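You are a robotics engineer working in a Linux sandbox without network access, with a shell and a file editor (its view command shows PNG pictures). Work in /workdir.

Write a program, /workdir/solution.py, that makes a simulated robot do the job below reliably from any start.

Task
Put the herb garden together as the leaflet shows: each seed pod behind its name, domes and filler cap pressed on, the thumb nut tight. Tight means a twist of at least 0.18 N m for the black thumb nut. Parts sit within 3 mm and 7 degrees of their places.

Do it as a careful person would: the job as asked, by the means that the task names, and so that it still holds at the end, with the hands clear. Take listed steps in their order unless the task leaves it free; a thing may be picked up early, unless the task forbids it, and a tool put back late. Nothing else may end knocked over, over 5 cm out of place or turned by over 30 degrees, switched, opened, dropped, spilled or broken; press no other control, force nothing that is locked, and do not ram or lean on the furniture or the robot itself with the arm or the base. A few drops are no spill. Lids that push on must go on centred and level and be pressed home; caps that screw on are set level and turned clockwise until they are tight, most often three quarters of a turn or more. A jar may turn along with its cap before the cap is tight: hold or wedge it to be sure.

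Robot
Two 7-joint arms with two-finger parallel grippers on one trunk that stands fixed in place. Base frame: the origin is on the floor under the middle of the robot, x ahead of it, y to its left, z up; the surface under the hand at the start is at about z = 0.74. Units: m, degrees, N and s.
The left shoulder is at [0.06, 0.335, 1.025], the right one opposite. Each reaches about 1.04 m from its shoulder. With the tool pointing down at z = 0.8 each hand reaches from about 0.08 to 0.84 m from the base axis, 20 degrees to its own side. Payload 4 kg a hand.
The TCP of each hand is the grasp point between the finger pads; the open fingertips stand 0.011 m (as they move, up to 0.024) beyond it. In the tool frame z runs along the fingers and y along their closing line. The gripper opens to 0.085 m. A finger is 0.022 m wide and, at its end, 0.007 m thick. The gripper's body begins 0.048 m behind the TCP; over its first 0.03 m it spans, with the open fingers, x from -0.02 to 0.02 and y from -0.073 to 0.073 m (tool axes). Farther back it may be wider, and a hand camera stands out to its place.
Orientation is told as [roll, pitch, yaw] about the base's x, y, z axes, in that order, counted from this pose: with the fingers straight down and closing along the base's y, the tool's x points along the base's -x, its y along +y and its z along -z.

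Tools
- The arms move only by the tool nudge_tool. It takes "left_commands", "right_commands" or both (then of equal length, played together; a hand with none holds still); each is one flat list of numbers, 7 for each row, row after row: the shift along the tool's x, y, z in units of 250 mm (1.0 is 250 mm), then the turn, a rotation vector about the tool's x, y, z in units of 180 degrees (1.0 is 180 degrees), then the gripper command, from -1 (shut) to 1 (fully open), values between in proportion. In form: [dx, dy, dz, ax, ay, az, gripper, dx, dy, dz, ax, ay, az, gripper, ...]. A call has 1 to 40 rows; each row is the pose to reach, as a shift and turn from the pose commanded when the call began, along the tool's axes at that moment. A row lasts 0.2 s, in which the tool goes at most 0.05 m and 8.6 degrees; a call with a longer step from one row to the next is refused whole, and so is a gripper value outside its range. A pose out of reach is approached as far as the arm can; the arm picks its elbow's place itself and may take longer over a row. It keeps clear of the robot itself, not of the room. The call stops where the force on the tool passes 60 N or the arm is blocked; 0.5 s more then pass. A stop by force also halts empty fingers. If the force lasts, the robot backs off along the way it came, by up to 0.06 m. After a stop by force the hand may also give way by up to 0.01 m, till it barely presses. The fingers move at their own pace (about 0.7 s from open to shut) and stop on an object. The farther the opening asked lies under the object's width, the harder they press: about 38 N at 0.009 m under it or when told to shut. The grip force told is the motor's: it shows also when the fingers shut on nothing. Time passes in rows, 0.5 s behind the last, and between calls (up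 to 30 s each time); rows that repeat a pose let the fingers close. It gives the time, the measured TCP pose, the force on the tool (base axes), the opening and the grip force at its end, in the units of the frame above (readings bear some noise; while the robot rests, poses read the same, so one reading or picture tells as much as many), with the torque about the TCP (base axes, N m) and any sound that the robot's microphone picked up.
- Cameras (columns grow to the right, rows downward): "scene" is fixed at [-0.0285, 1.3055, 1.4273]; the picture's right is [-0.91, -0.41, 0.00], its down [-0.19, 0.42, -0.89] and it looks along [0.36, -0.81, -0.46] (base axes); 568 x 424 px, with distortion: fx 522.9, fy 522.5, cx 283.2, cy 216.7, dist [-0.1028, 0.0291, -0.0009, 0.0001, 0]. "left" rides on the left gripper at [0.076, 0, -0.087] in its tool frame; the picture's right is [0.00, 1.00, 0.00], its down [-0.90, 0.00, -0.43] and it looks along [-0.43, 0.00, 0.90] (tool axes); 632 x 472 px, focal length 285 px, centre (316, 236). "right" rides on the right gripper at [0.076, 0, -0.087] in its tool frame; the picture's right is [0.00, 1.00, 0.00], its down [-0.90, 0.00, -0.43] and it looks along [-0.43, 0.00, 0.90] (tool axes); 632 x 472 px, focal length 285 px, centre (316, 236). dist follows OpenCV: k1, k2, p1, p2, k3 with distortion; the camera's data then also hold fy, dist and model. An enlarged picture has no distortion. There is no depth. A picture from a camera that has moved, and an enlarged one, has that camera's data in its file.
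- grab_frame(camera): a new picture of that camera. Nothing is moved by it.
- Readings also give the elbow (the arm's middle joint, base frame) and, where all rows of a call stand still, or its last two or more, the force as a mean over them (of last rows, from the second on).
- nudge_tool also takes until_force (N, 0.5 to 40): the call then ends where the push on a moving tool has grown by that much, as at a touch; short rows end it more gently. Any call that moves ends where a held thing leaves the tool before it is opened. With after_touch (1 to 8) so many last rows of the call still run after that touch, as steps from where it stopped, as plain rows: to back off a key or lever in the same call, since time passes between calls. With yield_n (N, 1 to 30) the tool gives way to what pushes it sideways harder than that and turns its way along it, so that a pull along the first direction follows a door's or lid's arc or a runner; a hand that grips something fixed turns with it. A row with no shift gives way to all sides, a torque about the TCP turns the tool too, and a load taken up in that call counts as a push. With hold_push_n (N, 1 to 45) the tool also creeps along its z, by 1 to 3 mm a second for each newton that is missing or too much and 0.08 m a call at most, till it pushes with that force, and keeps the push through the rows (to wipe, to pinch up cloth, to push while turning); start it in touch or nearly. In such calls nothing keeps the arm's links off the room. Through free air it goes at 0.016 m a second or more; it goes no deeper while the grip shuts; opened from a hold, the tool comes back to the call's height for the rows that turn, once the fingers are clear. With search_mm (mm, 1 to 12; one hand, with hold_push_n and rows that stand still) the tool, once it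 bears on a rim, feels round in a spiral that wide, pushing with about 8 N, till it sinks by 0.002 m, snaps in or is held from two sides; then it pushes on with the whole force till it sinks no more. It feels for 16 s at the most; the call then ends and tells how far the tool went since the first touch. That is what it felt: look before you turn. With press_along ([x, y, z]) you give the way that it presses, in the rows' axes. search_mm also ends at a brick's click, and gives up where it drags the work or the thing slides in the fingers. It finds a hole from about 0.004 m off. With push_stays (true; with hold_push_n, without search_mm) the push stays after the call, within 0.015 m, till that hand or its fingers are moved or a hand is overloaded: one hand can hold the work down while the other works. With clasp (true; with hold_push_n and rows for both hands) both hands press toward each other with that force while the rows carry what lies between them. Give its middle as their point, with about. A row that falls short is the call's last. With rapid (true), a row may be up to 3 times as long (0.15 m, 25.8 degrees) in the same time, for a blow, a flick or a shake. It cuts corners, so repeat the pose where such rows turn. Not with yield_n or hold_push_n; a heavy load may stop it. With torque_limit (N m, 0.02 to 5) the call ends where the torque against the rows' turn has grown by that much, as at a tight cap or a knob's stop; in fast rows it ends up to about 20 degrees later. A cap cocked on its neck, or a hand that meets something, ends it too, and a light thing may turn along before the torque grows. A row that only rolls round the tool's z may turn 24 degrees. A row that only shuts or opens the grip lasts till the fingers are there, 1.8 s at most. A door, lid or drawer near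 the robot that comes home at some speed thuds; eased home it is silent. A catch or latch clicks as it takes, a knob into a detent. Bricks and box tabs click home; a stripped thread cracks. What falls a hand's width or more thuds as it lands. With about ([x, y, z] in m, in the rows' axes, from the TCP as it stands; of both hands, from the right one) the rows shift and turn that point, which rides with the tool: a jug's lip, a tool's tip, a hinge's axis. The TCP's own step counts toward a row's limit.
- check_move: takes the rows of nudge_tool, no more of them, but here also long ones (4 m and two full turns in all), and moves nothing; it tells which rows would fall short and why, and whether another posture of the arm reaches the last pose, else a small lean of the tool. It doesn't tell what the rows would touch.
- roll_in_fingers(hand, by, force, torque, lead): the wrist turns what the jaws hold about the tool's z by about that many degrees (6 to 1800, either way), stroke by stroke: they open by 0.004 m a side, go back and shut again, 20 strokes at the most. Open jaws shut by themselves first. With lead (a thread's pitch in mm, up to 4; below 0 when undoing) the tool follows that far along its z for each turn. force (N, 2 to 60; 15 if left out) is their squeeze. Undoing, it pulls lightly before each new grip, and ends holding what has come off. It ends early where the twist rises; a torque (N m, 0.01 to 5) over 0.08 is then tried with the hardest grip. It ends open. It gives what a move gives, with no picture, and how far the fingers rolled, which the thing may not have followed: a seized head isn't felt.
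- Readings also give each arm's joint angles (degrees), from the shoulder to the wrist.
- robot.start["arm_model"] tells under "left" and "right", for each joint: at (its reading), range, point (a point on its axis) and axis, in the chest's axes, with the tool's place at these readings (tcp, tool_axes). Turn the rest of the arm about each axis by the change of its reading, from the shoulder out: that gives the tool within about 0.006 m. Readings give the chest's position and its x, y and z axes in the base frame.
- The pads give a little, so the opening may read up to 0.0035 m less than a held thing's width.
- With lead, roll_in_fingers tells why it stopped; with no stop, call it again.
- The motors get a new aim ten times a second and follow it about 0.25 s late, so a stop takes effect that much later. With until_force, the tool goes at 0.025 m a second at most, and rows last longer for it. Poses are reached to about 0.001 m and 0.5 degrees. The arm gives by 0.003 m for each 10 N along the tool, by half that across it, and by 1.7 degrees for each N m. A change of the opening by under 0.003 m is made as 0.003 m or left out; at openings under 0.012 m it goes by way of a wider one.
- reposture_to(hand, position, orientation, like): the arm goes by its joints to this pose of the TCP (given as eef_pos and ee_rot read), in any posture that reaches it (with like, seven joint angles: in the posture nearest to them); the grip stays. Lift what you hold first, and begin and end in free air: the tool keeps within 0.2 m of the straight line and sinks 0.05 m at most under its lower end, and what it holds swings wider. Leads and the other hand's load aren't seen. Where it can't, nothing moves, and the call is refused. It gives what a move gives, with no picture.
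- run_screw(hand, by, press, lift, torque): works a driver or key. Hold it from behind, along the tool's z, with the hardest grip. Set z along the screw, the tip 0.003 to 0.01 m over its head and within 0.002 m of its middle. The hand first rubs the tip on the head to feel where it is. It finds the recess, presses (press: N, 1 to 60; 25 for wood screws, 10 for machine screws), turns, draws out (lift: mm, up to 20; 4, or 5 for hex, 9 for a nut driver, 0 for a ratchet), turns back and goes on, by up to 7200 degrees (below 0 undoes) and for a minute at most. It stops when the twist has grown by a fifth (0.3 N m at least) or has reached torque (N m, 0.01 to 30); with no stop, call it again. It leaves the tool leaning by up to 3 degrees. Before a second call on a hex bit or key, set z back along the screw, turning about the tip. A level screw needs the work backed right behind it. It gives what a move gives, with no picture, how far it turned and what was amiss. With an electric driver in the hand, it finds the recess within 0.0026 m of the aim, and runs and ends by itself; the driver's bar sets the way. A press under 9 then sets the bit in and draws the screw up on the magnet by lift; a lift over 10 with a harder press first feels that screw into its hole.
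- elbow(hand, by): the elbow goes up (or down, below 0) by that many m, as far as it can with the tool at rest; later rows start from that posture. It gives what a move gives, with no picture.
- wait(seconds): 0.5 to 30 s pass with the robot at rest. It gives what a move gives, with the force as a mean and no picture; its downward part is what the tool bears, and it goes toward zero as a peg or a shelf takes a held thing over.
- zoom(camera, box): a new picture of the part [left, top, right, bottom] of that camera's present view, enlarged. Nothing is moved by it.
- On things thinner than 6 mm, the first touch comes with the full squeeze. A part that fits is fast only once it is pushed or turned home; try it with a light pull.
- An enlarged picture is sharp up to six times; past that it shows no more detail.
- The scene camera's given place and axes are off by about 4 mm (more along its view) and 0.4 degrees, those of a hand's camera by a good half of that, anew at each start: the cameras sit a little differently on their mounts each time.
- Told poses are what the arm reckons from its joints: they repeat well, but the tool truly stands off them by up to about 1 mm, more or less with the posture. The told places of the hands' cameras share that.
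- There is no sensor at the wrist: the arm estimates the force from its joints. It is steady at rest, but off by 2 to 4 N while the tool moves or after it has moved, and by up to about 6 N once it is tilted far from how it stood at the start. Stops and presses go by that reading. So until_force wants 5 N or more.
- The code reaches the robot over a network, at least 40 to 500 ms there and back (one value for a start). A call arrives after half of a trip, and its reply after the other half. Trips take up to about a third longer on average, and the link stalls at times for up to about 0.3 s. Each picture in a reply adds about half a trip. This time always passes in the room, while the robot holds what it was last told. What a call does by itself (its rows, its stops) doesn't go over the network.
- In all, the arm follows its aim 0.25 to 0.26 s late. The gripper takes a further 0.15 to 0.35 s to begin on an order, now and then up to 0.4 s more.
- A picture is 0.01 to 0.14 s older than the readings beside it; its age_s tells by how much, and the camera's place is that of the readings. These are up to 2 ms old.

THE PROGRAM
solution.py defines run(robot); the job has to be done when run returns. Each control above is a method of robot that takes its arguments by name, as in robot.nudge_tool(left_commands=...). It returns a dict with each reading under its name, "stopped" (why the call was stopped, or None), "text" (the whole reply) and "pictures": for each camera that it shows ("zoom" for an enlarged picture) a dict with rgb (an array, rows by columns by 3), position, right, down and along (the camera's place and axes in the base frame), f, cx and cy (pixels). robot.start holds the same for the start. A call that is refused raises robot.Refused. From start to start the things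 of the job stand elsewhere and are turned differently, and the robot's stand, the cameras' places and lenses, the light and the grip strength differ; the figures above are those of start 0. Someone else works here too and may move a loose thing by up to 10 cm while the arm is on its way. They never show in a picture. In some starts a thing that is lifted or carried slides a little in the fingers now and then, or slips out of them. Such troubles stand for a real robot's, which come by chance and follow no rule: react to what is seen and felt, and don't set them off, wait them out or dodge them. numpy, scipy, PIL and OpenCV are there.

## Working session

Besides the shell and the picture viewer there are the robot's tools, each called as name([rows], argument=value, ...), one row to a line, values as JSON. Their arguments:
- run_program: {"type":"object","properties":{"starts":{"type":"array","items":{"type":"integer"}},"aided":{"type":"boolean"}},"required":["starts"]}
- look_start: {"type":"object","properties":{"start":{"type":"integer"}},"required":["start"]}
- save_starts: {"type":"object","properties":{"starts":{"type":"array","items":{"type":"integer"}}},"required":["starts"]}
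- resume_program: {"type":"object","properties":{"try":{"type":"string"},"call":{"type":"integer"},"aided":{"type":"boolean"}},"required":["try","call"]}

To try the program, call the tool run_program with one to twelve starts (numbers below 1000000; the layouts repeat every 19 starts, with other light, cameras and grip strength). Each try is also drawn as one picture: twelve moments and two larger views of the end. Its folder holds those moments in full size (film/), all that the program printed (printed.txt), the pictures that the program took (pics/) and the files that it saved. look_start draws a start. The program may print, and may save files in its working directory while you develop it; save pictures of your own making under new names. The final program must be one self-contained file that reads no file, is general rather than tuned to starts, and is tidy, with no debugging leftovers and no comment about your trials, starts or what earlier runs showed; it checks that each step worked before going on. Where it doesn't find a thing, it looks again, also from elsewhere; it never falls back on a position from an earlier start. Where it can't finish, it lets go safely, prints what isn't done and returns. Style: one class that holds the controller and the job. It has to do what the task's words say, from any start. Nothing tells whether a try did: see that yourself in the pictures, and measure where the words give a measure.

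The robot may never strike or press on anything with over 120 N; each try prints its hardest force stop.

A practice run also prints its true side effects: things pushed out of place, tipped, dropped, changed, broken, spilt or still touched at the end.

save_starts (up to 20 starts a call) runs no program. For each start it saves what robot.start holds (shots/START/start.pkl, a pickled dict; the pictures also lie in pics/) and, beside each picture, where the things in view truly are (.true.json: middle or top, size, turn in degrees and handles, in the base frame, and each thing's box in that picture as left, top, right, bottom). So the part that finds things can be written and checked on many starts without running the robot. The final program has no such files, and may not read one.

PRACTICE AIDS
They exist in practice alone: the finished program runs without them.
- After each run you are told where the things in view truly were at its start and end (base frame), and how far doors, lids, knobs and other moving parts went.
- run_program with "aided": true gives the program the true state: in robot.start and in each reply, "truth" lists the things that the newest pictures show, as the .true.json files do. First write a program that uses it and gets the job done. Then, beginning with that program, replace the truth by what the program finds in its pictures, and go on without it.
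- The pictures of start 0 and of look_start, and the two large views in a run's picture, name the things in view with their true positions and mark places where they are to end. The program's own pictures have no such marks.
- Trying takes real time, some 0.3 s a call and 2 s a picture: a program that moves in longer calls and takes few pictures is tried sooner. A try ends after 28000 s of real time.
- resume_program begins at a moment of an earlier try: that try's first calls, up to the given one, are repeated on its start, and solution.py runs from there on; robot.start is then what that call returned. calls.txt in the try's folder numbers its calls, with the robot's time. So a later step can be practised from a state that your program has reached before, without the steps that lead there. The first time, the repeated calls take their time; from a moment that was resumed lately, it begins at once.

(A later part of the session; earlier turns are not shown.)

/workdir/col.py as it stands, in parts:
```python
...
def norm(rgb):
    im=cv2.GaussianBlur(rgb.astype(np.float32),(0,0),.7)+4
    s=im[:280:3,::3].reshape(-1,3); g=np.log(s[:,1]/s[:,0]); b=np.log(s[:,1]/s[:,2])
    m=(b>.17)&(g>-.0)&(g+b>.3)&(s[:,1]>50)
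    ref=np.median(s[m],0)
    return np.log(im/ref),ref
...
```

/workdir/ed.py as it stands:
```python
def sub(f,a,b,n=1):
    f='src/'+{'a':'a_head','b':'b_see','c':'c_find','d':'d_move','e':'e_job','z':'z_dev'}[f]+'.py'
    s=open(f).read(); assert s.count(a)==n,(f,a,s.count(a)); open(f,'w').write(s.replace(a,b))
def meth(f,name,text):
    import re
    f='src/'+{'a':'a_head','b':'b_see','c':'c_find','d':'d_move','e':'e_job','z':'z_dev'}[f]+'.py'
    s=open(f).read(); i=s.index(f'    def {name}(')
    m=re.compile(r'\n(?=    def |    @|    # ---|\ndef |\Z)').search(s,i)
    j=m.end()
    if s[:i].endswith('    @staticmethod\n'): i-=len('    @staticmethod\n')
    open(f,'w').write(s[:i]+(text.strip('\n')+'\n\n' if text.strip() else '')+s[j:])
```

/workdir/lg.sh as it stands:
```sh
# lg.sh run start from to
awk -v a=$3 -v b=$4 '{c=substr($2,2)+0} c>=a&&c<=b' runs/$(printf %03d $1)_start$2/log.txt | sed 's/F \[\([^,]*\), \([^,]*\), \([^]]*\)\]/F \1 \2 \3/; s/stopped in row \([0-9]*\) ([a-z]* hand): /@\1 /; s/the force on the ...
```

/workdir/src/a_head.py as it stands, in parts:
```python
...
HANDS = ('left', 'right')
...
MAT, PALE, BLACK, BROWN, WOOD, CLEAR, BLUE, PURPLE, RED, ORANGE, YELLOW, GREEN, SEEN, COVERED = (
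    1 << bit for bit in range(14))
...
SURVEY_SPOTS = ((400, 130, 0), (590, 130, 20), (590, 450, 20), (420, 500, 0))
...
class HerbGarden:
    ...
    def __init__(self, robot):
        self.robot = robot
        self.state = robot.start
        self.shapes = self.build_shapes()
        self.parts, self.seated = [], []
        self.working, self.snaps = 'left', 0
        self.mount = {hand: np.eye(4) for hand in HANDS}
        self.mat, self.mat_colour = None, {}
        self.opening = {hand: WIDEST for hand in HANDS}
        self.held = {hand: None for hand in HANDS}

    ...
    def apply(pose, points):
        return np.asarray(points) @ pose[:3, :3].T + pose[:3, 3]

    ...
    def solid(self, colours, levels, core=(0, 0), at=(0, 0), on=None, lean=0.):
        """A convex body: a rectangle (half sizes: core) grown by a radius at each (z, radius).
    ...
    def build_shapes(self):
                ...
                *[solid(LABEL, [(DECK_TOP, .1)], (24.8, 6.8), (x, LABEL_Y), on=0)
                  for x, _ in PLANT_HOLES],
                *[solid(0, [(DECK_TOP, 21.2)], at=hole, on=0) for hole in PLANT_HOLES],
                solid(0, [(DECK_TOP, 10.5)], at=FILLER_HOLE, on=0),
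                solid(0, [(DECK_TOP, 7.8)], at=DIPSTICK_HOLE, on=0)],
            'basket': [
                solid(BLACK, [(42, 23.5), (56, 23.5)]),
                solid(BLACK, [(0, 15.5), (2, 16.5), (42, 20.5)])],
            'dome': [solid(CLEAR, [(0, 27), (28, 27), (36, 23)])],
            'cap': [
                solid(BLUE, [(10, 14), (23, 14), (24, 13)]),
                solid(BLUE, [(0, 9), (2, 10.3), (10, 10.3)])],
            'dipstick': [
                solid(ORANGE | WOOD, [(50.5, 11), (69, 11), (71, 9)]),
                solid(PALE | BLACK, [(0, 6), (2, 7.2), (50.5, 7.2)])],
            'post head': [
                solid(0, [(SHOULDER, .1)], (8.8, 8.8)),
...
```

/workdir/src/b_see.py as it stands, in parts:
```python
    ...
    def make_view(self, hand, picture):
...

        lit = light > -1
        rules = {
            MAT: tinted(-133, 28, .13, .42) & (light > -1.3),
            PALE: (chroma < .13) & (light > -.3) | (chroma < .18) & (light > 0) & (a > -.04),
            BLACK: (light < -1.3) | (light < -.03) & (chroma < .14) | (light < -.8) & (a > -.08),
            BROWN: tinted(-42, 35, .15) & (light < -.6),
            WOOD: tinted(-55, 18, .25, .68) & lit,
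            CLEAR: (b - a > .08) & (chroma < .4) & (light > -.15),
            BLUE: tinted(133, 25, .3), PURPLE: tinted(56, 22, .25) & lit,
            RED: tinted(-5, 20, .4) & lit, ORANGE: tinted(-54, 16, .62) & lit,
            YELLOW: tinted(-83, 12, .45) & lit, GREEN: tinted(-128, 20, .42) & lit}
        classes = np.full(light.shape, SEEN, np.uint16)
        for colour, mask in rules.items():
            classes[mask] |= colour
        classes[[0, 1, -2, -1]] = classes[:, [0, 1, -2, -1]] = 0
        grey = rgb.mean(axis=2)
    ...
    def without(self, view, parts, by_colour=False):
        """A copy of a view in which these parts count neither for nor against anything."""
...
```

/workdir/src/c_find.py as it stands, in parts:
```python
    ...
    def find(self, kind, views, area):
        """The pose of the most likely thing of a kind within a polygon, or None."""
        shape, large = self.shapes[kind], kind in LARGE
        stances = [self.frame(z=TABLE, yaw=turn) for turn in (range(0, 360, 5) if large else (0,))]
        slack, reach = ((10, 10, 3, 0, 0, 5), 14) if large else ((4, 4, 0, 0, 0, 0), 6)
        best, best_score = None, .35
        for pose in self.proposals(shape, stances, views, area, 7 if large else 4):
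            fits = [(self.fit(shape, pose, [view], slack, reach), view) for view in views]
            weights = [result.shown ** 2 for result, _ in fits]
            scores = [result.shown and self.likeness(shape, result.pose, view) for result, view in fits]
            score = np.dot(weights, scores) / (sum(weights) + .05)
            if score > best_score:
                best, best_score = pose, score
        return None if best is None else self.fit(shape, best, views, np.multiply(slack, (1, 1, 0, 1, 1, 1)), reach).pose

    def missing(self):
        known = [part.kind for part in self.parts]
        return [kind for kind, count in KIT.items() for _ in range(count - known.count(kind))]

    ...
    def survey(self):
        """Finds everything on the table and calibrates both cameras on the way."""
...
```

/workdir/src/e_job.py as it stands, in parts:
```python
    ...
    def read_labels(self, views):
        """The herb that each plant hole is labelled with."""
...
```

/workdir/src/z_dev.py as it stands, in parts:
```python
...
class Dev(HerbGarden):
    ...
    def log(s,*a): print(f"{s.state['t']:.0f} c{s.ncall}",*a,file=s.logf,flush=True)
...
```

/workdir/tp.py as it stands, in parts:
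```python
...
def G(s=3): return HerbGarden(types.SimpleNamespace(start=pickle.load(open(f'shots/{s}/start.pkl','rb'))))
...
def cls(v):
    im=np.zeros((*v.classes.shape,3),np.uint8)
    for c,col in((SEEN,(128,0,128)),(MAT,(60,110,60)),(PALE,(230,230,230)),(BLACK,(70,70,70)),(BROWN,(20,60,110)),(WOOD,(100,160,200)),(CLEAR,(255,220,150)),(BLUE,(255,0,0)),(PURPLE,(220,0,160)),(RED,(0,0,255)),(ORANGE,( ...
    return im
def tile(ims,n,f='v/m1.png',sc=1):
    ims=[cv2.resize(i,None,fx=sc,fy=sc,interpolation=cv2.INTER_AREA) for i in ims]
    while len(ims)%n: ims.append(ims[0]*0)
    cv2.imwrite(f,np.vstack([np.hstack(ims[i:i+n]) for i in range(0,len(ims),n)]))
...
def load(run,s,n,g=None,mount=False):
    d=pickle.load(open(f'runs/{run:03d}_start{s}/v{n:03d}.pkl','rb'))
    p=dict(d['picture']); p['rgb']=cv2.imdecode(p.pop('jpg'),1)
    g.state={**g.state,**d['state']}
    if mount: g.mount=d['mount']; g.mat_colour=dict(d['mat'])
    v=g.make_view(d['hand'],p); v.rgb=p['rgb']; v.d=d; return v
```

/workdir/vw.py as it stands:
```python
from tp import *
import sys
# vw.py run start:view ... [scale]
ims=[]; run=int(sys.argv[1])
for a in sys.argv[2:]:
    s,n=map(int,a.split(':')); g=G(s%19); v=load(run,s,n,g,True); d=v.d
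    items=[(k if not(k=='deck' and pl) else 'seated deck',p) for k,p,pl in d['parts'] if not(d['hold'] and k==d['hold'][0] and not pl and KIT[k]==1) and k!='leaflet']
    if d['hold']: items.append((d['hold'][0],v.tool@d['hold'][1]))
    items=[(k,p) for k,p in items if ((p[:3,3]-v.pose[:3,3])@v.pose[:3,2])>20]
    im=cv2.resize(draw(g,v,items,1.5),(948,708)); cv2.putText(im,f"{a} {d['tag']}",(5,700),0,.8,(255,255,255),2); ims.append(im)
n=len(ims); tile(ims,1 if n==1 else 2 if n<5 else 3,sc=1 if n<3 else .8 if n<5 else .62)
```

View /workdir/v/m1.png

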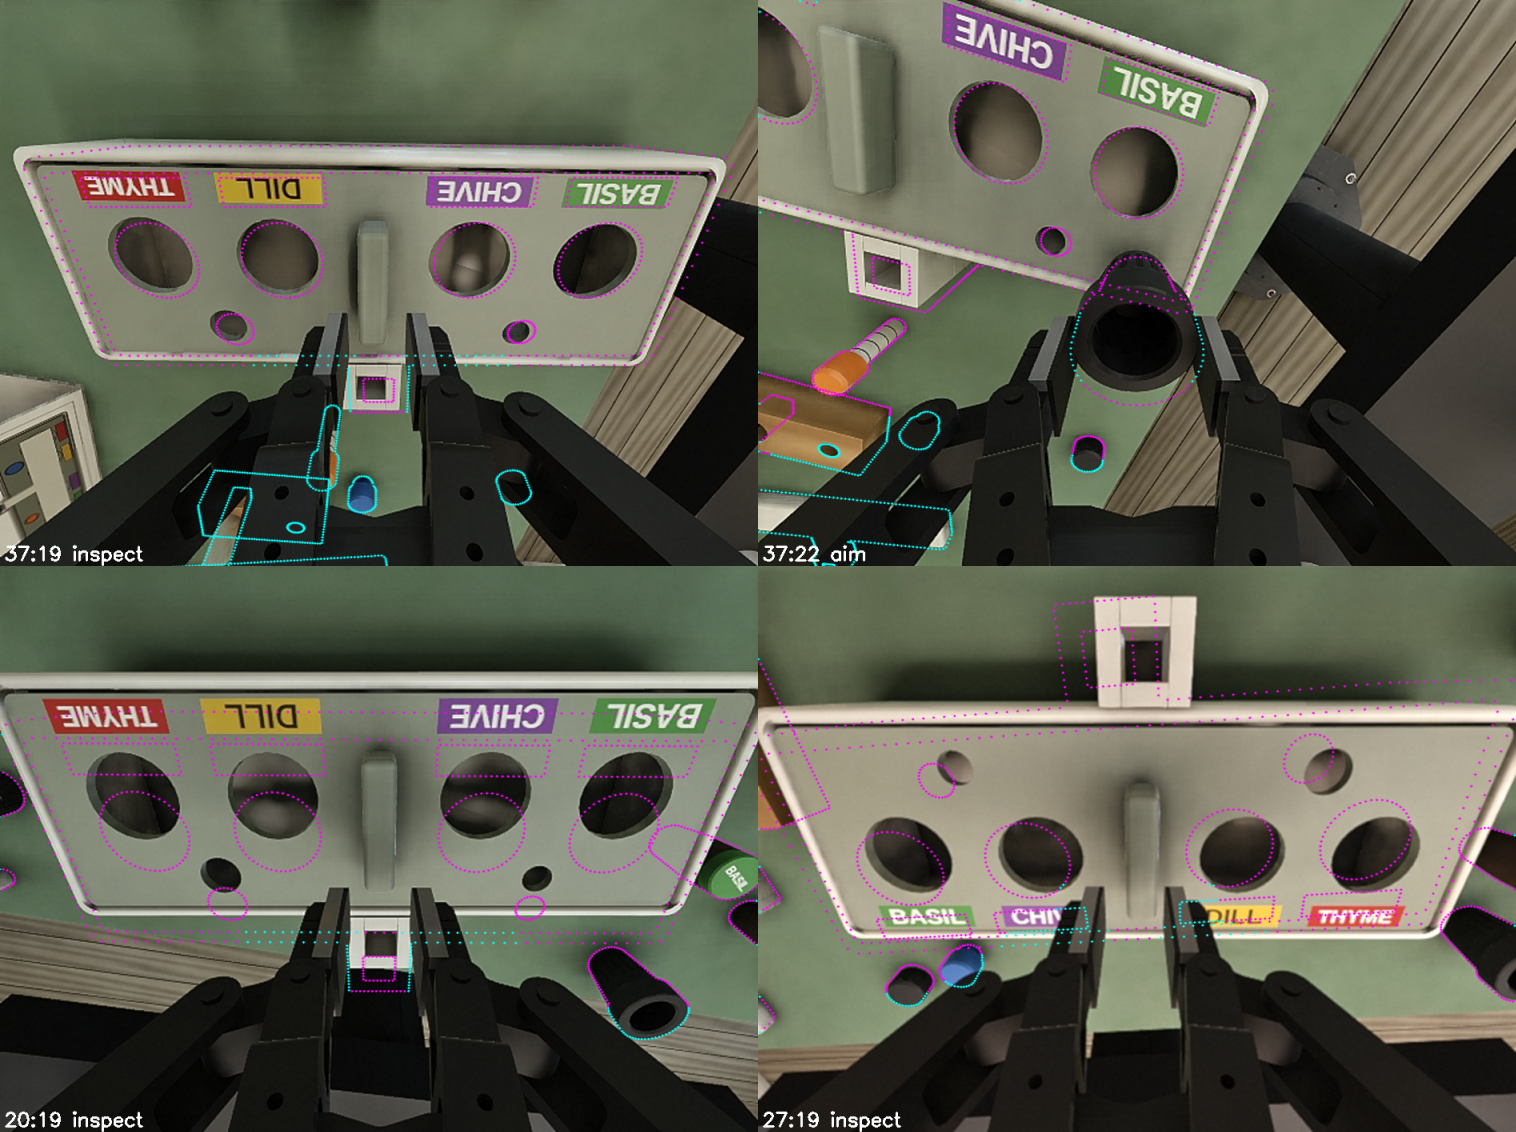

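```bash
cd /workdir && cat > tr.py <<'E'
import pickle,glob,sys,numpy as np
# tr.py run start name : truth changes over the views
run,s=int(sys.argv[1]),int(sys.argv[2]); last={}
for f in sorted(glob.glob(f'runs/{run:03d}_start{s}/v*.pkl')):
    d=pickle.load(open(f,'rb'))
    for t in d['state'].get('truth',[]):
        if any(k in t['name'] for k in sys.argv[3:]):
            c=np.r_[np.array(t['centre'])*1000,t['yaw'],t['tilt']]
            if t['name'] not in last or abs(c-last[t['name']]).max()>1.5: print(f[-7:-4],d['tag'],t['name'],c); last[t['name']]=c
E
python tr.py 15 37 deck | tail -5; sh lg.sh 15 27 43 52 150
```

```text
059 inspect grey planter deck [563. -58. 819.   7.   0.]
071 inspect grey planter deck [565. -58. 856.   7.   1.]
072 pick grey planter deck [561. -33. 826.   5.   8.]
099 aim grey planter deck [561. -32. 828.   5.   3.]
100 aim grey planter deck [561. -33. 826.   5.   8.]
c43   . r 6  529.2 -44.0 864.1 0.0 0.1 179.5 F 0.2 -2.1 -1.9 g 14.0 35.2  
c44   . r 1  529.0 -45.2 854.3 -0.1 0.1 179.5 F 0.4 -1.5 -1.5 g 14.0 35.6  
c45   . r 5 uf: 6 529.0 -44.3 846.8 -0.3 0.2 179.5 F -0.3 -1.3 -2.2 g 14.0 35.6 @5 TOUCH
c46   . r 2 hold_push_n: 10 search_mm: 4 527.5 -46.6 838.8 -0.3 0.8 176.0 F 9.7 1.9 6.7 g 14.0 35.7  
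c47   . r 2 uf: 6 526.5 -46.9 838.7 -0.3 0.8 176.0 F 7.3 0.4 8.7 g 14.0 35.7  
c48   . r 2  518.5 -42.0 838.1 0.0 1.1 175.4 F 8.2 -6.6 8.2 g 14.0 35.7  
c48 draw_near 
c49   . r 1  518.3 -41.8 838.3 0.1 1.0 175.5 F 0.6 -0.7 0.4 g 22.4 0.1  
c50   . r 2  511.9 -38.7 877.2 -0.2 0.4 175.5 F -0.8 -0.5 -0.8 g 22.4 0.1  
c51 view 19 right inspect
c51 inspect (deck err-0.6 8.4 0.0 yaw-94.0 tilt0)
c51 install deck ================
c51 plan_pick (basket (right 210 0 63 0.9))
c52   . r 7  397.3 -289.1 850.0 -0.2 0.1 -149.8 F -0.8 -0.9 -0.9 g 62.8 0.0  
```

```bash
cd /workdir && n=$(grep "view 69 " runs/015_start37/log.txt | cut -d' ' -f2 | tr -d c); sh lg.sh 15 37 $((n-1)) $((n+14)) 170; grep -n "plan_pick ('cap" runs/015_start37/log.txt; python vw.py 15 37:70 37:71
```

```text
c235   . l 5  541.9 217.7 795.2 0.0 7.9 -180.0 F -2.6 0.7 0.1 g 44.0 0.0  
c236 view 69 left pick
c236 locate (cap np.True_ 543.9 219.0 740.0 0.0 -0.0 -0.0 )
c237   . l 5 uf: 6 540.8 218.6 777.4 0.0 7.9 -180.0 F -2.1 -0.2 -1.2 g 44.0 0.1  
c238   . l 1  541.1 218.3 777.6 0.3 8.3 -179.9 F -1.8 -0.3 -1.5 g 26.5 17.9  
c239   . l 19  636.2 37.0 865.3 0.3 7.9 96.6 F -1.2 0.0 -1.1 g 26.5 17.8  
c240 view 70 left aim
c240 locate_held (-2.0 -0.3 37.8 -179.7 -8.3 0.1 )
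c240 locate_base (deck 563.6 -58.8 804.0 0.0 0.0 7.2 err0.6 0.2 0.0 yaw7.0 tilt0)
c241   . l 8  640.7 -11.5 864.5 0.1 8.4 97.3 F -1.4 -0.9 -0.8 g 26.5 18.2  
c242   . l 1  641.1 -11.4 853.6 0.3 8.3 97.3 F -1.5 -0.5 -1.7 g 26.5 18.0  
c243   . l 5 uf: 6 641.3 -11.8 840.0 0.3 8.3 97.2 F -1.2 -0.3 -0.5 g 26.5 17.5 @5 TOUCH
c244   . l 8 hold_push_n: 22 641.9 -12.8 836.8 -0.1 8.8 97.1 F -6.0 1.8 20.9 g 26.5 18.6  
c245   . l 1  641.8 -12.5 837.6 -0.1 8.8 97.1 F -1.9 -0.2 -0.3 g 36.8 0.1  
c246   . l 1  640.9 -11.3 847.5 0.6 8.2 97.3 F -2.3 0.0 -0.5 g 36.8 0.0  
c247   . l 1  640.9 -11.2 847.4 0.6 8.1 97.3 F -2.3 0.0 -0.4 g 26.5 39.3  
c248   . l 3 uf: 6 641.5 -16.6 848.3 0.1 0.4 97.1 F -1.7 -3.2 1.5 g 26.5 38.6  
c249   . l 12 hold_push_n: 45 643.0 -15.6 843.1 -0.6 0.7 97.2 F -15.2 6.4 43.6 g 26.5 39.6  heard: snap
c250   . l 1  642.9 -15.6 843.2 -0.5 0.7 97.2 F -5.3 0.2 18.0 g 26.5 39.0  
c250 press_home 
367:429 c231 plan_pick ('cap', ('left', 180, 8, 44, 11.0)) (6s)
```

View /workdir/v/m1.png

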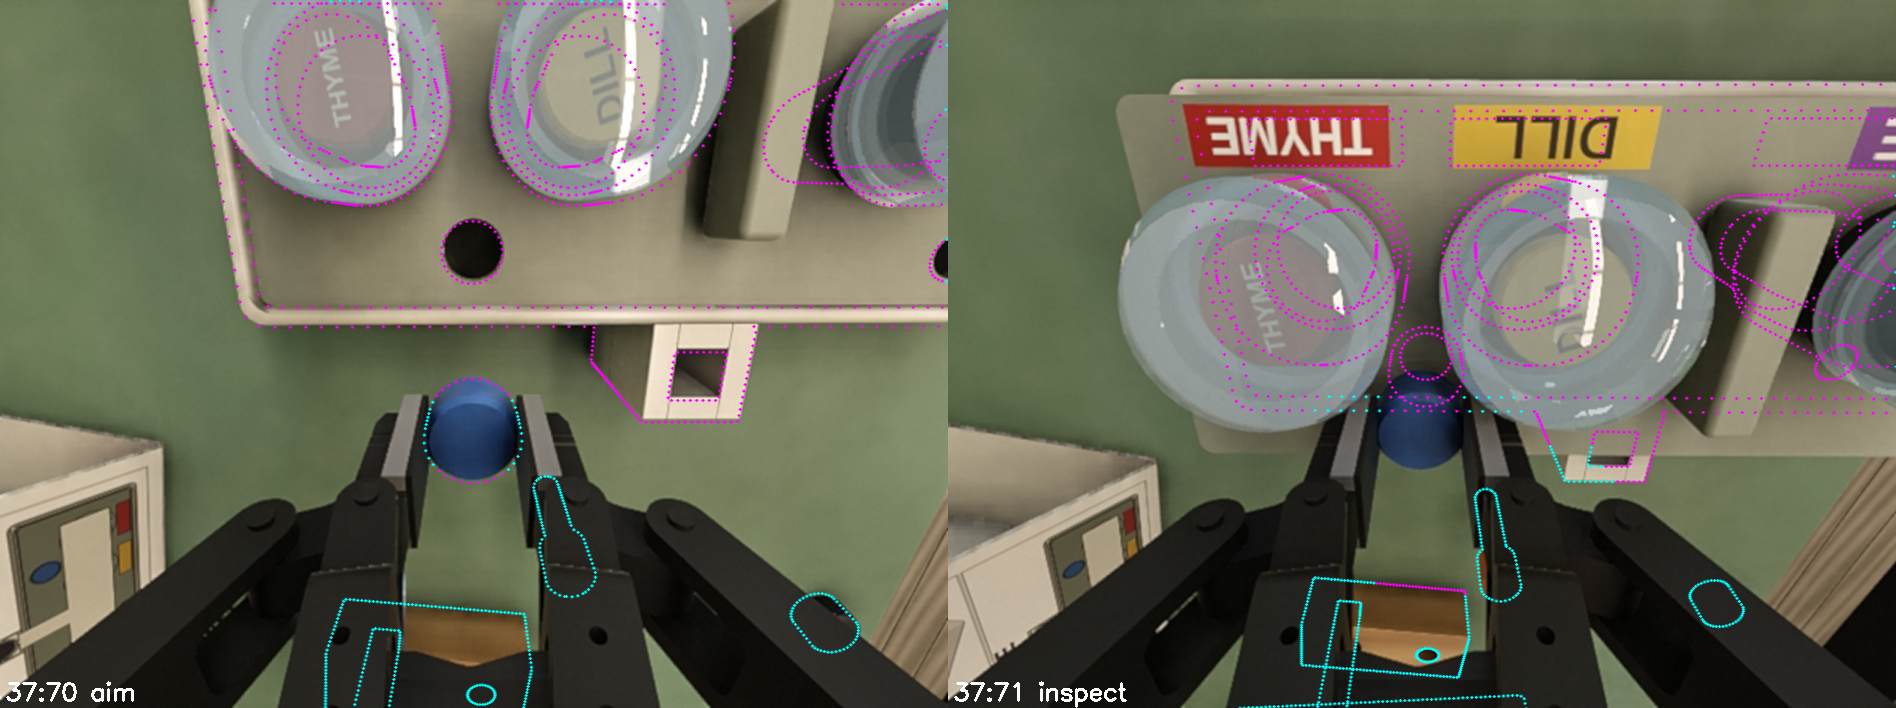

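```bash
cd /workdir && grep -E "^[0-9]+ c(24[4-9]|25[0-1]) " runs/015_start37/log.txt | cut -c1-220; sed -n '245,252p' runs/015_start37/calls.txt | cut -c1-250; for s in 21 36; do grep -B3 -A1 "held thing left" runs/015_start$s/log.txt | grep "  \. " | tr -d "'[]{}," | cut -c1-190; echo; done
```

```text
462 c244   . l 8 {'hold_push_n': 22} [641.9, -12.8, 836.8] [-0.1, 8.8, 97.1] F [-6.0, 1.8, 20.9] Tz 0.12 g 26.5 18.6 q7 40.5  
465 c245   . l 1  [641.8, -12.5, 837.6] [-0.1, 8.8, 97.1] F [-1.9, -0.2, -0.3] Tz 0.03 g 36.8 0.1 q7 40.5  
465 c246   . l 1  [640.9, -11.3, 847.5] [0.6, 8.2, 97.3] F [-2.3, 0.0, -0.5] Tz -0.16 g 36.8 0.0 q7 40.9  
467 c247   . l 1  [640.9, -11.2, 847.4] [0.6, 8.1, 97.3] F [-2.3, 0.0, -0.4] Tz -0.15 g 26.5 39.3 q7 40.9  
468 c248   . l 3 {'until_force': 6} [641.5, -16.6, 848.3] [0.1, 0.4, 97.1] F [-1.7, -3.2, 1.5] Tz -0.08 g 26.5 38.6 q7 40.3  
471 c249   . l 12 {'hold_push_n': 45} [643.0, -15.6, 843.1] [-0.6, 0.7, 97.2] F [-15.2, 6.4, 43.6] Tz -0.03 g 26.5 39.6 q7 40.0  ['heard: snap']
472 c250   . l 1  [642.9, -15.6, 843.2] [-0.5, 0.7, 97.2] F [-5.3, 0.2, 18.0] Tz -0.02 g 26.5 39.0 q7 40.0  
472 c250 press_home  (54s)
473 c251   . l 2  [642.6, -15.1, 881.3] [-0.5, -0.1, 97.1] F [-0.8, -0.8, -4.9] Tz -0.05 g 26.5 38.4 q7 41.3  
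245 464.6 s nudge_tool
246 465.4 s nudge_tool
247 466.7 s nudge_tool
248 468.0 s nudge_tool
249 471.1 s nudge_tool
250 472.0 s nudge_tool
251 473.2 s nudge_tool
252 473.4 s grab_frame
309 c178   . r 12 hold_push_n: 45 660.5 -29.6 879.3 -0.1 1.0 -177.4 F -11.0 -7.2 45.2 Tz 0.18 g 11.7 12.9 q7 -36.7  heard: snap
310 c179   . r 1  660.7 -30.1 879.5 0.1 0.7 -177.5 F -3.3 -3.6 21.2 Tz 0.04 g 9.1 5.4 q7 -36.6  
311 c180   . r 2  659.9 -29.4 908.2 -0.2 0.2 -177.3 F 0.0 1.5 -0.3 Tz 0.09 g 12.5 0.2 q7 -35.0 stopped in row 2 (right hand): the held thing left the tool; the commanded pose is now the meas
312 c181   . r 1  660.0 -29.4 908.9 -0.2 0.2 -177.3 F -0.4 1.4 -0.1 Tz 0.11 g 20.3 0.1 q7 -35.0  
559 c301   . l 12 hold_push_n: 45 456.7 -26.4 849.9 -0.5 0.3 78.2 F -5.8 10.1 46.7 Tz -0.17 g 15.1 15.0 q7 23.6  heard: snap
560 c302   . l 1  456.1 -26.9 849.4 -0.6 0.2 78.3 F 0.7 1.4 11.4 Tz -0.15 g 21.6 4.7 q7 23.3  
561 c303   . l 2  455.3 -26.7 850.4 -0.3 0.1 78.3 F 0.5 0.5 1.1 Tz -0.14 g 11.7 0.1 q7 23.5 stopped in row 1 (left hand): the held thing left the tool; the commanded pose is now the measured
562 c304   . l 1  454.9 -26.9 850.4 -0.2 0.0 78.2 F -1.1 0.7 -1.3 Tz -0.14 g 19.5 0.2 q7 23.7  

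386 c210   . r 12 hold_push_n: 45 594.7 32.3 878.9 0.4 0.4 -105.3 F -10.5 -8.4 44.9 Tz 0.0 g 10.4 9.4 q7 20.0  heard: snap
387 c211   . r 1  594.5 32.4 879.1 -0.1 0.2 -105.2 F -4.8 -2.2 18.8 Tz 0.02 g 9.5 5.4 q7 20.6  
388 c212   . r 2  595.8 30.1 910.5 -0.3 -0.2 -105.4 F 0.0 -0.8 -1.6 Tz 0.01 g 12.0 0.0 q7 22.3 stopped in row 2 (right hand): the held thing left the tool; the commanded pose is now the meas
390 c213   . r 1  595.8 30.2 910.6 -0.2 -0.2 -105.4 F 0.0 -1.0 -1.5 Tz 0.01 g 19.9 0.1 q7 22.3  
496 c269   . r 12 hold_push_n: 45 555.1 65.0 849.7 -0.4 0.2 179.2 F -12.6 -11.7 45.4 Tz -0.04 g 11.5 12.6 q7 -53.8  heard: snap
497 c270   . r 1  555.1 64.5 849.9 -0.3 0.0 179.2 F -4.1 -3.9 16.7 Tz 0.01 g 9.5 4.9 q7 -53.6  
498 c271   . r 2  554.2 63.6 881.4 0.0 -0.4 179.2 F -0.6 -0.9 -1.8 Tz 0.01 g 12.3 0.0 q7 -52.5 stopped in row 2 (right hand): the held thing left the tool; the commanded pose is now the meas
500 c272   . r 1  554.2 63.8 881.9 0.0 -0.4 179.2 F -0.6 -0.9 -1.8 Tz 0.03 g 20.4 0.1 q7 -52.5  
```

```bash
cd /workdir && for s in 30 26; do grep -A7 "'hold_push_n': 22" runs/015_start$s/log.txt | grep "  \. \|--" | tr -d "'[]{}," | sed 's/Tz [-0-9.]*//; s/q7 [-0-9.]*//; s/stopped in row/@/' | cut -c1-125 | tail -n 16; echo; done; sed -n '/def press_home/,/def draw/p' src/e_job.py
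```

```text
366 c211   . r 1  474.9 -130.4 842.3 0.3 0.2 -122.8 F -0.2 2.0 -0.4  g 62.9 0.0   
368 c212   . r 2  474.9 -131.9 885.7 -0.1 0.2 -123.3 F 0.6 0.4 -1.5  g 62.9 0.1   
377 c214   . r 1  474.6 -131.9 888.8 -0.1 0.1 -123.3 F 1.3 0.5 -0.8  g 62.9 0.1   
--
402 c228   . r 8 hold_push_n: 22 469.3 -196.0 844.0 0.5 -1.1 -108.5 F -5.1 -1.4 21.4  g 54.8 18.9   
404 c229   . r 1  468.9 -195.9 844.0 0.3 -1.2 -108.5 F 1.4 0.8 -1.4  g 62.2 0.0   
405 c230   . r 2  469.2 -196.8 883.6 0.4 -1.1 -108.5 F 0.7 0.8 -2.7  g 62.2 0.1   
407 c231   . r 1  469.1 -196.8 883.4 0.4 -1.1 -108.5 F 0.6 0.6 -2.6  g 11.8 0.1   
408 c232   . r 3 until_force: 6 469.8 -198.1 879.3 -0.2 -0.1 -108.5 F 1.1 0.1 -0.1  g 11.8 0.1  @ 3 (right hand): the force o
411 c233   . r 12 hold_push_n: 45 472.1 -197.8 878.6 0.3 0.2 -108.3 F -8.4 -4.3 46.0  g 12.9 2.5   
412 c234   . r 1  470.8 -197.4 879.1 0.2 0.2 -108.3 F 0.9 -0.1 7.3  g 11.8 0.1   
--
443 c248   . r 8 hold_push_n: 22 519.3 -167.6 834.7 0.0 -7.6 176.8 F -4.0 -2.0 21.5  g 26.6 18.2   heard: snap
445 c249   . r 1  520.1 -168.3 834.6 0.0 -7.6 176.7 F -0.5 0.1 -0.2  g 35.5 0.1   
446 c250   . r 3  518.8 -168.1 883.9 -0.4 -7.8 176.8 F -0.1 -0.3 -2.1  g 35.5 0.1   
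463 c252   . r 1  518.4 -168.4 909.0 -0.4 -7.7 176.8 F 0.3 0.0 -0.8  g 35.5 0.2   

461 c213   . r 1  617.1 -77.5 844.9 -0.2 0.6 -164.8 F -1.0 -2.2 1.3  g 62.0 0.2   
463 c214   . r 2  615.5 -78.8 875.4 0.0 0.1 -164.7 F -1.0 -1.4 -0.9  g 62.0 0.0   
475 c216   . r 1  615.3 -79.0 889.8 0.0 0.1 -164.8 F 0.6 -1.5 -1.4  g 62.0 0.0   
--
496 c228   . r 8 hold_push_n: 22 681.9 -78.0 846.0 -0.2 1.0 -165.1 F -5.7 -3.5 21.2  g 54.5 18.7   
498 c229   . r 1  682.2 -77.6 845.3 -0.1 1.0 -165.1 F -2.4 -1.2 0.6  g 62.4 0.0   
500 c230   . r 2  679.2 -78.4 876.3 -0.4 0.4 -165.1 F 0.2 -0.9 0.6  g 62.4 0.0   
501 c231   . r 1  681.2 -79.6 881.6 -0.2 0.7 -165.2 F -1.9 -2.3 3.8  g 12.0 1.3   
503 c232   . r 3 until_force: 6 680.6 -77.6 881.6 0.3 0.0 -165.0 F -0.1 -0.5 -1.2  g 11.6 0.1  @ 3 (right hand): the force on
506 c233   . r 12 hold_push_n: 45 680.8 -77.5 880.0 -0.1 0.7 -165.1 F -11.4 -7.9 45.0  g 12.4 3.5   heard: snap
507 c234   . r 1  680.9 -77.8 880.1 0.0 0.3 -165.1 F -4.6 -5.4 22.8  g 11.6 1.2   
--
544 c249   . l 8 hold_push_n: 22 649.4 -35.8 835.2 -0.3 8.7 90.3 F -2.8 -0.2 21.8  g 26.8 17.4   heard: snap
546 c250   . l 1  649.7 -36.3 835.0 -0.2 8.6 90.3 F 1.1 -1.4 1.1  g 35.6 0.2   
548 c251   . l 3  648.4 -35.1 879.8 0.0 8.3 90.4 F 2.1 0.2 0.5  g 35.6 0.0   
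556 c253   . l 1  649.0 -35.5 894.7 0.0 8.3 90.4 F 1.0 -1.9 1.0  g 35.6 0.1   

    def press_home(self, hand, part):
        """Presses on top of a part with the fingertips."""
        top = max(body.corners[:, 2].max() for body in self.shapes[part.kind])
        yaw = self.heading(-self.tool(hand)[:3, 0])
        touch = self.tool_pose(*self.apply(part.pose, (0, 0, top + self.fingertip(PRESS_GAP))), yaw=yaw)
        self.move(hand, self.shifted(self.tool(hand), z=touch[2, 3] + 14 - self.tool(hand)[2, 3]))
        self.grip(hand, PRESS_GAP)
        self.lower(hand, self.shifted(touch, z=-4))
        self.push(hand, 45, 12)
        self.nudge(hand, [((0, 0, -20), (0, 0, 0), PRESS_GAP)])

    def draw_near(self, hand):
```

```bash
cd /workdir && cat > t10.py <<'E'
import re,sys
run=int(sys.argv[1])
for s in sys.argv[2:]:
    L=open(f'runs/{run:03d}_start{s}/log.txt').read().split('\n'); out=[]; cur=[]
    for l in L:
        if '  . ' in l:
            z=re.findall(r'\[([^\]]*)\]',l)[0].split(',')[2].strip(); k='s' if 'search' in l else 'P' if "push_n': 45" in l else 'p' if 'push_n' in l else 'l' if 'until' in l else '' 
            if k or 'snap' in l: cur.append(k+z+('*' if 'snap' in l else ''))
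        if 'pick  (' in l: cur=[]
        m=re.search(r'install (dome|cap)',l)
        if m: out.append(m[1][0]+':'+' '.join(cur))
    print(s,' | '.join(out))
E
python t10.py 15 21 23 26 27 30 32 34 35 36 37
```

```text
21 d:l847.4 p846.6 l881.1 P879.3* | d:l846.6 p844.8* | d:l847.7 p844.9*
23 d:l847.8 p844.4* | d:l852.1* s846.8 l846.8 p844.1 l882.7 P878.7 | d:l853.9 s848.9 l848.7 p843.7 l880.5 P878.6* | d:l852.4 s846.0 l846.0 p844.4* | c:l845.8 s840.8 l840.6 p835.2 l851.6 P849.9*
26 d:l853.4 s847.9 l847.8 p844.7* | d:l852.4 s847.6 l847.5 p844.7* | d:l847.5 p845.5* | d:l847.9 p846.0 l881.6 P880.0* | c:l839.8 p835.2*
27 d:l846.8 p845.0 l880.8 P879.1* | d:l852.6 s848.1 l847.4* p844.9 l879.7 P879.2 | d:l847.6 p830.5 l880.6 P878.7* | d:l851.8 s847.3 l847.2 p844.6* | c:l840.2 p835.4*
30 d:l848.3 p844.4 l880.3 P878.6* | d:l848.1 p843.8* | d:l848.4 p842.3* | d:l852.0 s846.0* l845.9 p844.0 l879.3 P878.6 | c:l839.6 p834.7*
32 c:l838.4 p835.0*
34 d:l847.8 p844.3* | d:l847.9 p845.4 l880.5 P878.9* | d:l848.1 p843.9* | d:l848.5 p844.8 l880.4 P878.8* | c:l839.8 p834.9*
35 c:l839.3 p834.0*
36 d:l849.3 p846.0* | d:l847.6 p844.5* | d:l848.3 p844.8 l880.4 P878.7*
37 d:l848.7 p844.3* | d:l852.2 s847.7 l847.3 p843.1 l880.6 P879.0* | d:l847.5 p844.5* | d:l849.5 p839.3* | c:l840.0 p836.8 l848.3 P843.1*
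```

```bash
cd /workdir && n=$(grep "slipped" runs/015_start27/log.txt | head -1 | cut -d' ' -f2 | tr -d c); sh lg.sh 15 27 $((n-4)) $((n+2)) 230; grep -A60 "slipped" runs/015_start27/log.txt | grep "locate\|plan_pick" | head -3 | cut -c1-150; cat > mv.py <<'E'
import pickle,glob,sys,numpy as np,re
# in-hand errors and things that were not where the survey had them
run=int(sys.argv[1])
for s in sys.argv[2:]:
    out=[]
    for l in open(f'runs/{run:03d}_start{s}/log.txt'):
        m=re.search(r'err\[([^\]]*)\] yaw(\S*) tilt(\d+)',l)
        if 'locate_held' in l and m:
            e=np.array(eval(m[1]))
            if 1.8<np.linalg.norm(e)<30 or int(m[3])>2: out.append(f"{l.split()[1]} {e} t{m[3]}")
        if 'relocate' in l: out.append(l.split()[1]+' reloc')
    print(s,*out[:8],sep='; ')
E
python mv.py 15 20 21 23 25 26 27 30 32 34 35 36 37
```

```text
c84   . r 3  680.2 -185.0 821.8 0.2 -0.2 -120.3 F 0.2 -1.3 0.5 g 62.8 0.0  
c85 view 30 right pick
c85 locate (basket np.True_ 680.5 -185.0 740.0 -0.0 -0.0 0.0 err-1.5 2.0 -0.0 yaw-105.0 tilt0)
c86   . r 5 uf: 6 680.8 -185.1 806.0 0.2 -0.2 -119.8 F -0.1 -0.8 0.5 g 62.8 0.1  
c87   . r 1  680.8 -185.0 805.9 0.2 -0.2 -119.8 F -0.1 -0.8 0.5 g 45.2 17.3  
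c88   . r 12  618.7 -169.9 895.5 0.7 0.1 -110.8 F -0.6 -1.6 -0.8 g 43.6 0.2 @7 the held thing left the tool; the commanded pose is now the measured one 
c88 aim RAISED Setback(the basket slipped out of the fingers)
c88 insert RAISED Setback(the basket slipped out of the fingers)
c88 install RAISED Setback(the basket slipped out of the fingers)
c89   . r 1  618.9 -170.2 895.1 0.6 0.1 -110.9 F -0.2 -1.7 -0.8 g 52.0 0.0  
c90   . r 2  617.8 -169.4 925.8 0.6 0.1 -110.8 F -0.5 -1.1 0.4 g 52.0 0.0  
204 c107 plan_pick ('basket', ('right', 225, 0, 63, 1.5)) (0s)
211 c110 locate ('basket', np.True_, [649.7, -174.7, 740.0, -0.0, 0.0, -0.0], 'err[-1.3, 1.3, -0.0] yaw-98.0 tilt0') (0s)
213 c112 locate ('basket', np.True_, [650.0, -174.6, 740.0, -0.0, 0.0, 0.0], 'err[-1.0, 1.4, -0.0] yaw-98.0 tilt0') (0s)
20; c469 [ 1.7  3.3 -1. ] t1; c502 [ 1.3  0.4 -1.2] t0; c602 [ 0.9 -0.8 -1.4] t0; c672 [ 1.4 -0.1 -1.7] t0; c706 [ 0.7 -0.  -2.1] t0; c740 [ 0.6 -0.  -1.7] t1; c772 [ 0.6 -0.6 -1.7] t0; c808 [ 0.4 -0.3 -2.1] t0
21
23; c212 [ 0.4  2.5 -0. ] t0
25; c180 [-1.7  0.6  5.8] t0; c187 [-1.1  0.6  5. ] t1; c194 [-1.   0.7  4. ] t0
26; c172 [ 1.3  0.9 -1.4] t0; c190 [ 2.3  0.8 -0.9] t0
27; c59 [-1.5  1.3 -0.4] t0; c130 [-1.6  0.4 -0.8] t0; c172 [-1.5  1.2 -0.9] t0; c186 [-1.5  0.4 -1. ] t0; c220 [-1.   1.8 -1.7] t0; c242 [-1.2  2.3 -1.5] t0
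30; c58 [ 1.9  0.4 -0.6] t0; c114 [ 1.8 -0.2 -1.1] t1; c128 [ 1.9 -0.5 -0.4] t0; c142 [1.4 1.2 0.3] t0; c156 [ 0.7 -1.3 -1.2] t0; c170 [ 1.4  0.7 -1.8] t0; c190 [ 1.9  0.5 -0. ] t0; c206 [ 2.4  0.7 -1.5] t0
32
34; c72 [-2.  -2.4  0.6] t0; c170 [-0.9  0.5 -1.8] t1; c206 [ 0.4  1.9 -0.2] t1
35; c118 [ 0.5  1.7 -0.6] t0; c160 [1.1 1.4 0.6] t0; c182 reloc; c204 reloc; c226 reloc; c248 reloc; c270 reloc; c292 reloc
36; c113 [-0.9 -1.6 -1.8] t0; c141 [-0.5 -1.5 -1.6] t0
37; c58 [ 1.3 -0.3  4.5] t0; c128 [1.8 0.8 0. ] t1; c186 [ 2.8  1.5 -1.3] t0
```

```bash
cd /workdir && grep -B1 "c180 locate_held" runs/015_start25/log.txt | head -1; grep -B1 "c58 locate_held" runs/015_start37/log.txt | head -1;  grep -B1 "c182 reloc" runs/015_start35/log.txt | cut -c1-150; grep -B3 "c182 reloc" runs/015_start35/log.txt | grep view; grep -B3 "locate_base RAISED" runs/015_start21/log.txt | grep view; for s in 25 32 35; do grep " survey (" runs/015_start$s/log.txt | sed 's/\[[-0-9][^]]*\]//g' | tr -d "'(),{}" | cut -c1-330; done
```

```text
379 c180 view 71 right aim
122 c58 view 22 right aim
329 c182 locate ('dome', np.False_, [446.6, -362.6, 740.0, -0.0, -0.0, 0.0], 'err[0.6, 1.4, 0.0] yaw-104.0 tilt0') (0s)
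329 c182 relocate RAISED Setback('the dome is no longer where it was')
329 c182 view 60 right pick
471 c259 view 77 right aim
120 c51 survey [deck  trough  leaflet  hood  holder  post  basil  chive  dill  thyme  basket  basket  basket  cap  dipstick  nut ] [basket dome dome dome dome] left:  right:  418s
114 c52 survey [deck  trough  leaflet  hood  holder  post  basil  chive  dill  thyme  basket  basket  basket  basket  cap  dipstick  nut ] [dome dome dome dome] left:  right:  402s
109 c51 survey [deck  trough  leaflet  hood  holder  post  basil  chive  dill  thyme  basket  basket  basket  basket  dome  dome  dome  cap  dipstick  nut ] [dome] left:  right:  387s
```

```bash
cd /workdir && cat > t11.py <<'E'
from tp import *
ims=[]
for s,n in((25,3),(32,3),(35,60),(25,4)):
    g=G(s%19); v=load(15,s,n,g,True); ims+=[v.rgb[:,:,::-1],cls(v)]
tile(ims,4,sc=.72)
E
python t11.py
```

```text
(no output)
```

View /workdir/v/m1.png

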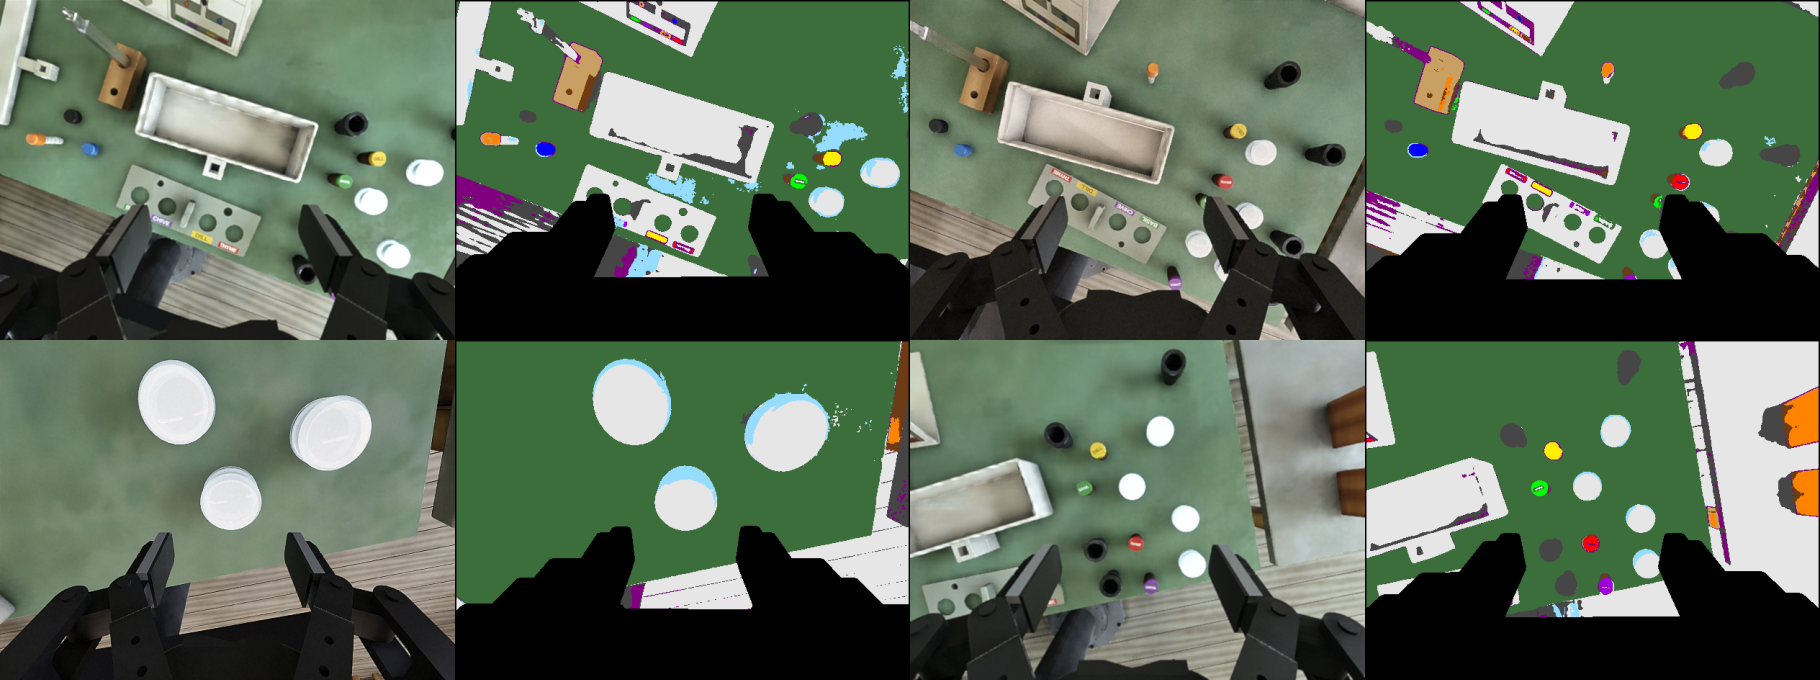

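```bash
cd /workdir && cat t7.py; grep -h "view" runs/015_start27/log.txt | head -17 | awk '{printf "%s:%s:%s ", $4,$5,$6}'
```

```text
from tp import *
import sys
def test(s):
    g=G(s); V=[load(12,s,n,g) for n in range(17)]
    T={}
    for v in V:
        for t in v.d['state']['truth']: T[t['name'],tuple(t['centre'])]=t
    it=iter(V[2:13]+V[14:]); g.travel=lambda *a:None; g.look=lambda h:next(it)
    g.robot.start={**g.robot.start,'pictures':{h:dict(V[i].d['picture'],rgb=V[i].rgb) for i,h in enumerate(HANDS)}}
    g.state=V[0].d['state']
    f=g.find; out=[]
    def find(kind,views,area):
        t=time.time(); p=f(kind,views,area); e=''
        c=[t for t in T.values() if kind in t['name']]
        if p is not None and c:
            q=g.apply(p,(0,18.5*(kind=='trough'),0))[:2]
            e=min(np.linalg.norm(np.array(t['centre'][:2])*1000-q) for t in c).round(1)
        out.append(f'{kind[:4]} e{e}'+(f' {time.time()-t:.0f}s' if time.time()-t>2 else ''))
        return p
    g.find=find
    g.overview=lambda h,spots:[next(it) for _ in spots] if spots is SURVEY_SPOTS else []
    t=time.time(); views=g.survey()
    print(s,f'{time.time()-t:.0f}s',' | '.join(out),g.missing(),g.read_labels(views),flush=True)
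    pickle.dump((g.mount,g.parts,g.mat),open(f'v/survey{s}.pkl','wb'))
for s in sys.argv[1:]: test(int(s))
0:left:survey 1:right:survey 2:right:survey 3:right:survey 4:right:survey 5:right:survey 6:left:survey 7:left:survey 8:left:survey 9:left:survey 10:left:survey 11:left:survey 12:left:survey 13:right:survey 14:right:survey 15:right:survey 16:right:pick 
```

```bash
cd /workdir && cat > e4.py <<'E'
from ed import *
sub('b',"CLEAR: (b - a > .08) & (chroma < .4) & (light > -.15),","CLEAR: (b - a > .08) & (chroma < .4) & (light > .1),")
sub('a',"solid(CLEAR, [(0, 27)","solid(CLEAR | PALE, [(0, 27)")
sub('c',"""            if score > best_score:
""","""            self.scores.append(score) #DEV
            if score > best_score:
""")
sub('a',"""        self.robot = robot
""","""        self.robot = robot
        self.scores = [] #DEV
""")
E
python e4.py; cat > t7.py <<'E'
from tp import *
import sys
def test(run,s):
    g=G(s%19); V=[load(run,s,n,g) for n in range(17 if run==12 else 16)]
    T={}
    for v in V:
        for t in v.d['state'].get('truth',[]): T[t['name'],tuple(t['centre'])]=t
    it=iter(V[2:13]+V[14:] if run==12 else V[2:]); g.travel=lambda *a:None; g.look=lambda h:next(it)
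    g.robot.start={**g.robot.start,'pictures':{h:dict(V[i].d['picture'],rgb=V[i].rgb) for i,h in enumerate(HANDS)}}
    g.state=V[0].d['state']
    f=g.find; out=[]
    def find(kind,views,area):
        g.scores=[0]; p=f(kind,views,area); e=0
        c=[t for t in T.values() if kind in t['name']]
        if p is not None and c:
            q=g.apply(p,(0,18.5*(kind=='trough'),0))[:2]
            e=min(np.linalg.norm(np.array(t['centre'][:2])*1000-q) for t in c).round(1)
        out.append(f'{kind[:2]}{max(g.scores)*100:.0f}'+(f'(e{e})' if e>3.5 else ''))
        return p
    g.find=find
    g.overview=lambda h,spots:[next(it) for _ in spots] if spots is SURVEY_SPOTS else []
    t=time.time(); views=g.survey(); a=' '.join(out); out.clear(); miss=g.missing()
    pickle.dump((g.mount,g.parts,g.mat),open(f'v/survey{s}.pkl','wb'))
    if FALSE:
        vs=[g.without(v,g.parts,by_colour=True) for v in views]
        for k in ('dome','basket','nut','basil'): g.find(k,vs,g.mat)
    print(s,f'{time.time()-t:.0f}s',a,miss or '','|',*out,''.join(h[0] for h in g.read_labels(views)),flush=True)
FALSE=1
for s in sys.argv[2:]: test(int(sys.argv[1]),int(s))
E
(timeout 560 python t7.py 15 25 32 35 20 21 23 & timeout 560 python t7.py 15 26 27 30 34 36 37; wait)
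```

```text
26 19s de41 tr54 le74 ho93 ho70 ba73 ch79 di81 th85 ba88 ba87 ba84 ba64 do91(e117.7) do89 do88 do87 ca90 di69 nu85  | do0 ba0 nu1 ba0 bcdt
25 20s de54 tr77 le76 ho91 ho71 ba58 ch62 di51 th62 ba74 ba71 ba44 ba32 do83 do79 do79(e129.2) do78 ca85 di80 nu80 ba32 ba32 ['basket'] | do0 ba32 nu53 ba0 bcdt
32 18s de50 tr86 le78 ho92 ho79 ba46 ch67 di59 th67 ba79 ba63 ba47 ba45 do92 do87 do87 do82(e144.0) ca85 di83 nu54  | do0 ba0 nu0 ba0 bcdt
27 19s de43 tr76 le74 ho88 ho76 ba69 ch75 di75 th85 ba90 ba77 ba75 ba71 do89 do88 do85(e128.8) do76 ca86 di85 nu85  | do0 ba0 nu0 ba0 bcdt
35 20s de50 tr81 le80 ho94 ho83 ba70 ch76 di71 th79 ba83 ba80 ba75 ba67 do90 do89 do89(e94.7) do87 ca86 di71 nu79  | do0 ba0 nu0 ba0 bcdt
30 19s de43 tr60 le80 ho71 ho74 ba73 ch76 di74 th72 ba87 ba85 ba72 ba72 do79(e89.5) do74 do73 do60 ca89 di77 nu85  | do0 ba0 nu0 ba0 bcdt
34 20s de48 tr77 le76 ho91 ho66 ba67 ch82 di72 th88 ba83 ba82 ba76 ba50 do93 do92 do91 do89(e86.0) ca90 di81 nu84  | do0 ba0 nu0 ba0 bcdt
20 21s de54 tr83 le76 ho91 ho79 ba76 ch85 di82 th89 ba91 ba90 ba90 ba84 do91 do88 do84 do80(e132.6) ca89 di74 nu88  | do0 ba0 nu0 ba0 bcdt
36 21s de46 tr75 le80 ho93 ho77 ba68 ch84 di80 th77 ba84 ba72 ba46 ba41 do92 do91 do89(e148.7) do87 ca89 di84 nu88  | do0 ba0 nu0 ba0 bcdt
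21 21s de41 tr75(e3.7) le82 ho93 ho74 ba54 ch72 di70 th85 ba84 ba68 ba59 ba41 do93 do92 do92(e106.7) do91 ca87 di82 nu81  | do0 ba0 nu7 ba0 bcdt
37 21s de53 tr49 le80 ho92 ho77 ba74 ch82 di81 th85 ba90 ba84 ba82 ba82 do85(e214.9) do84 do82 do78 ca89 di75 nu86  | do0 ba0 nu0 ba0 bcdt
23 20s de47 tr76 le73 ho94 ho78 ba59 ch82 di75 th71 ba78 ba77 ba72 ba44 do92 do92(e107.9) do91 do89 ca88 di72 nu77  | do0 ba0 nu0 ba0 bcdt
```

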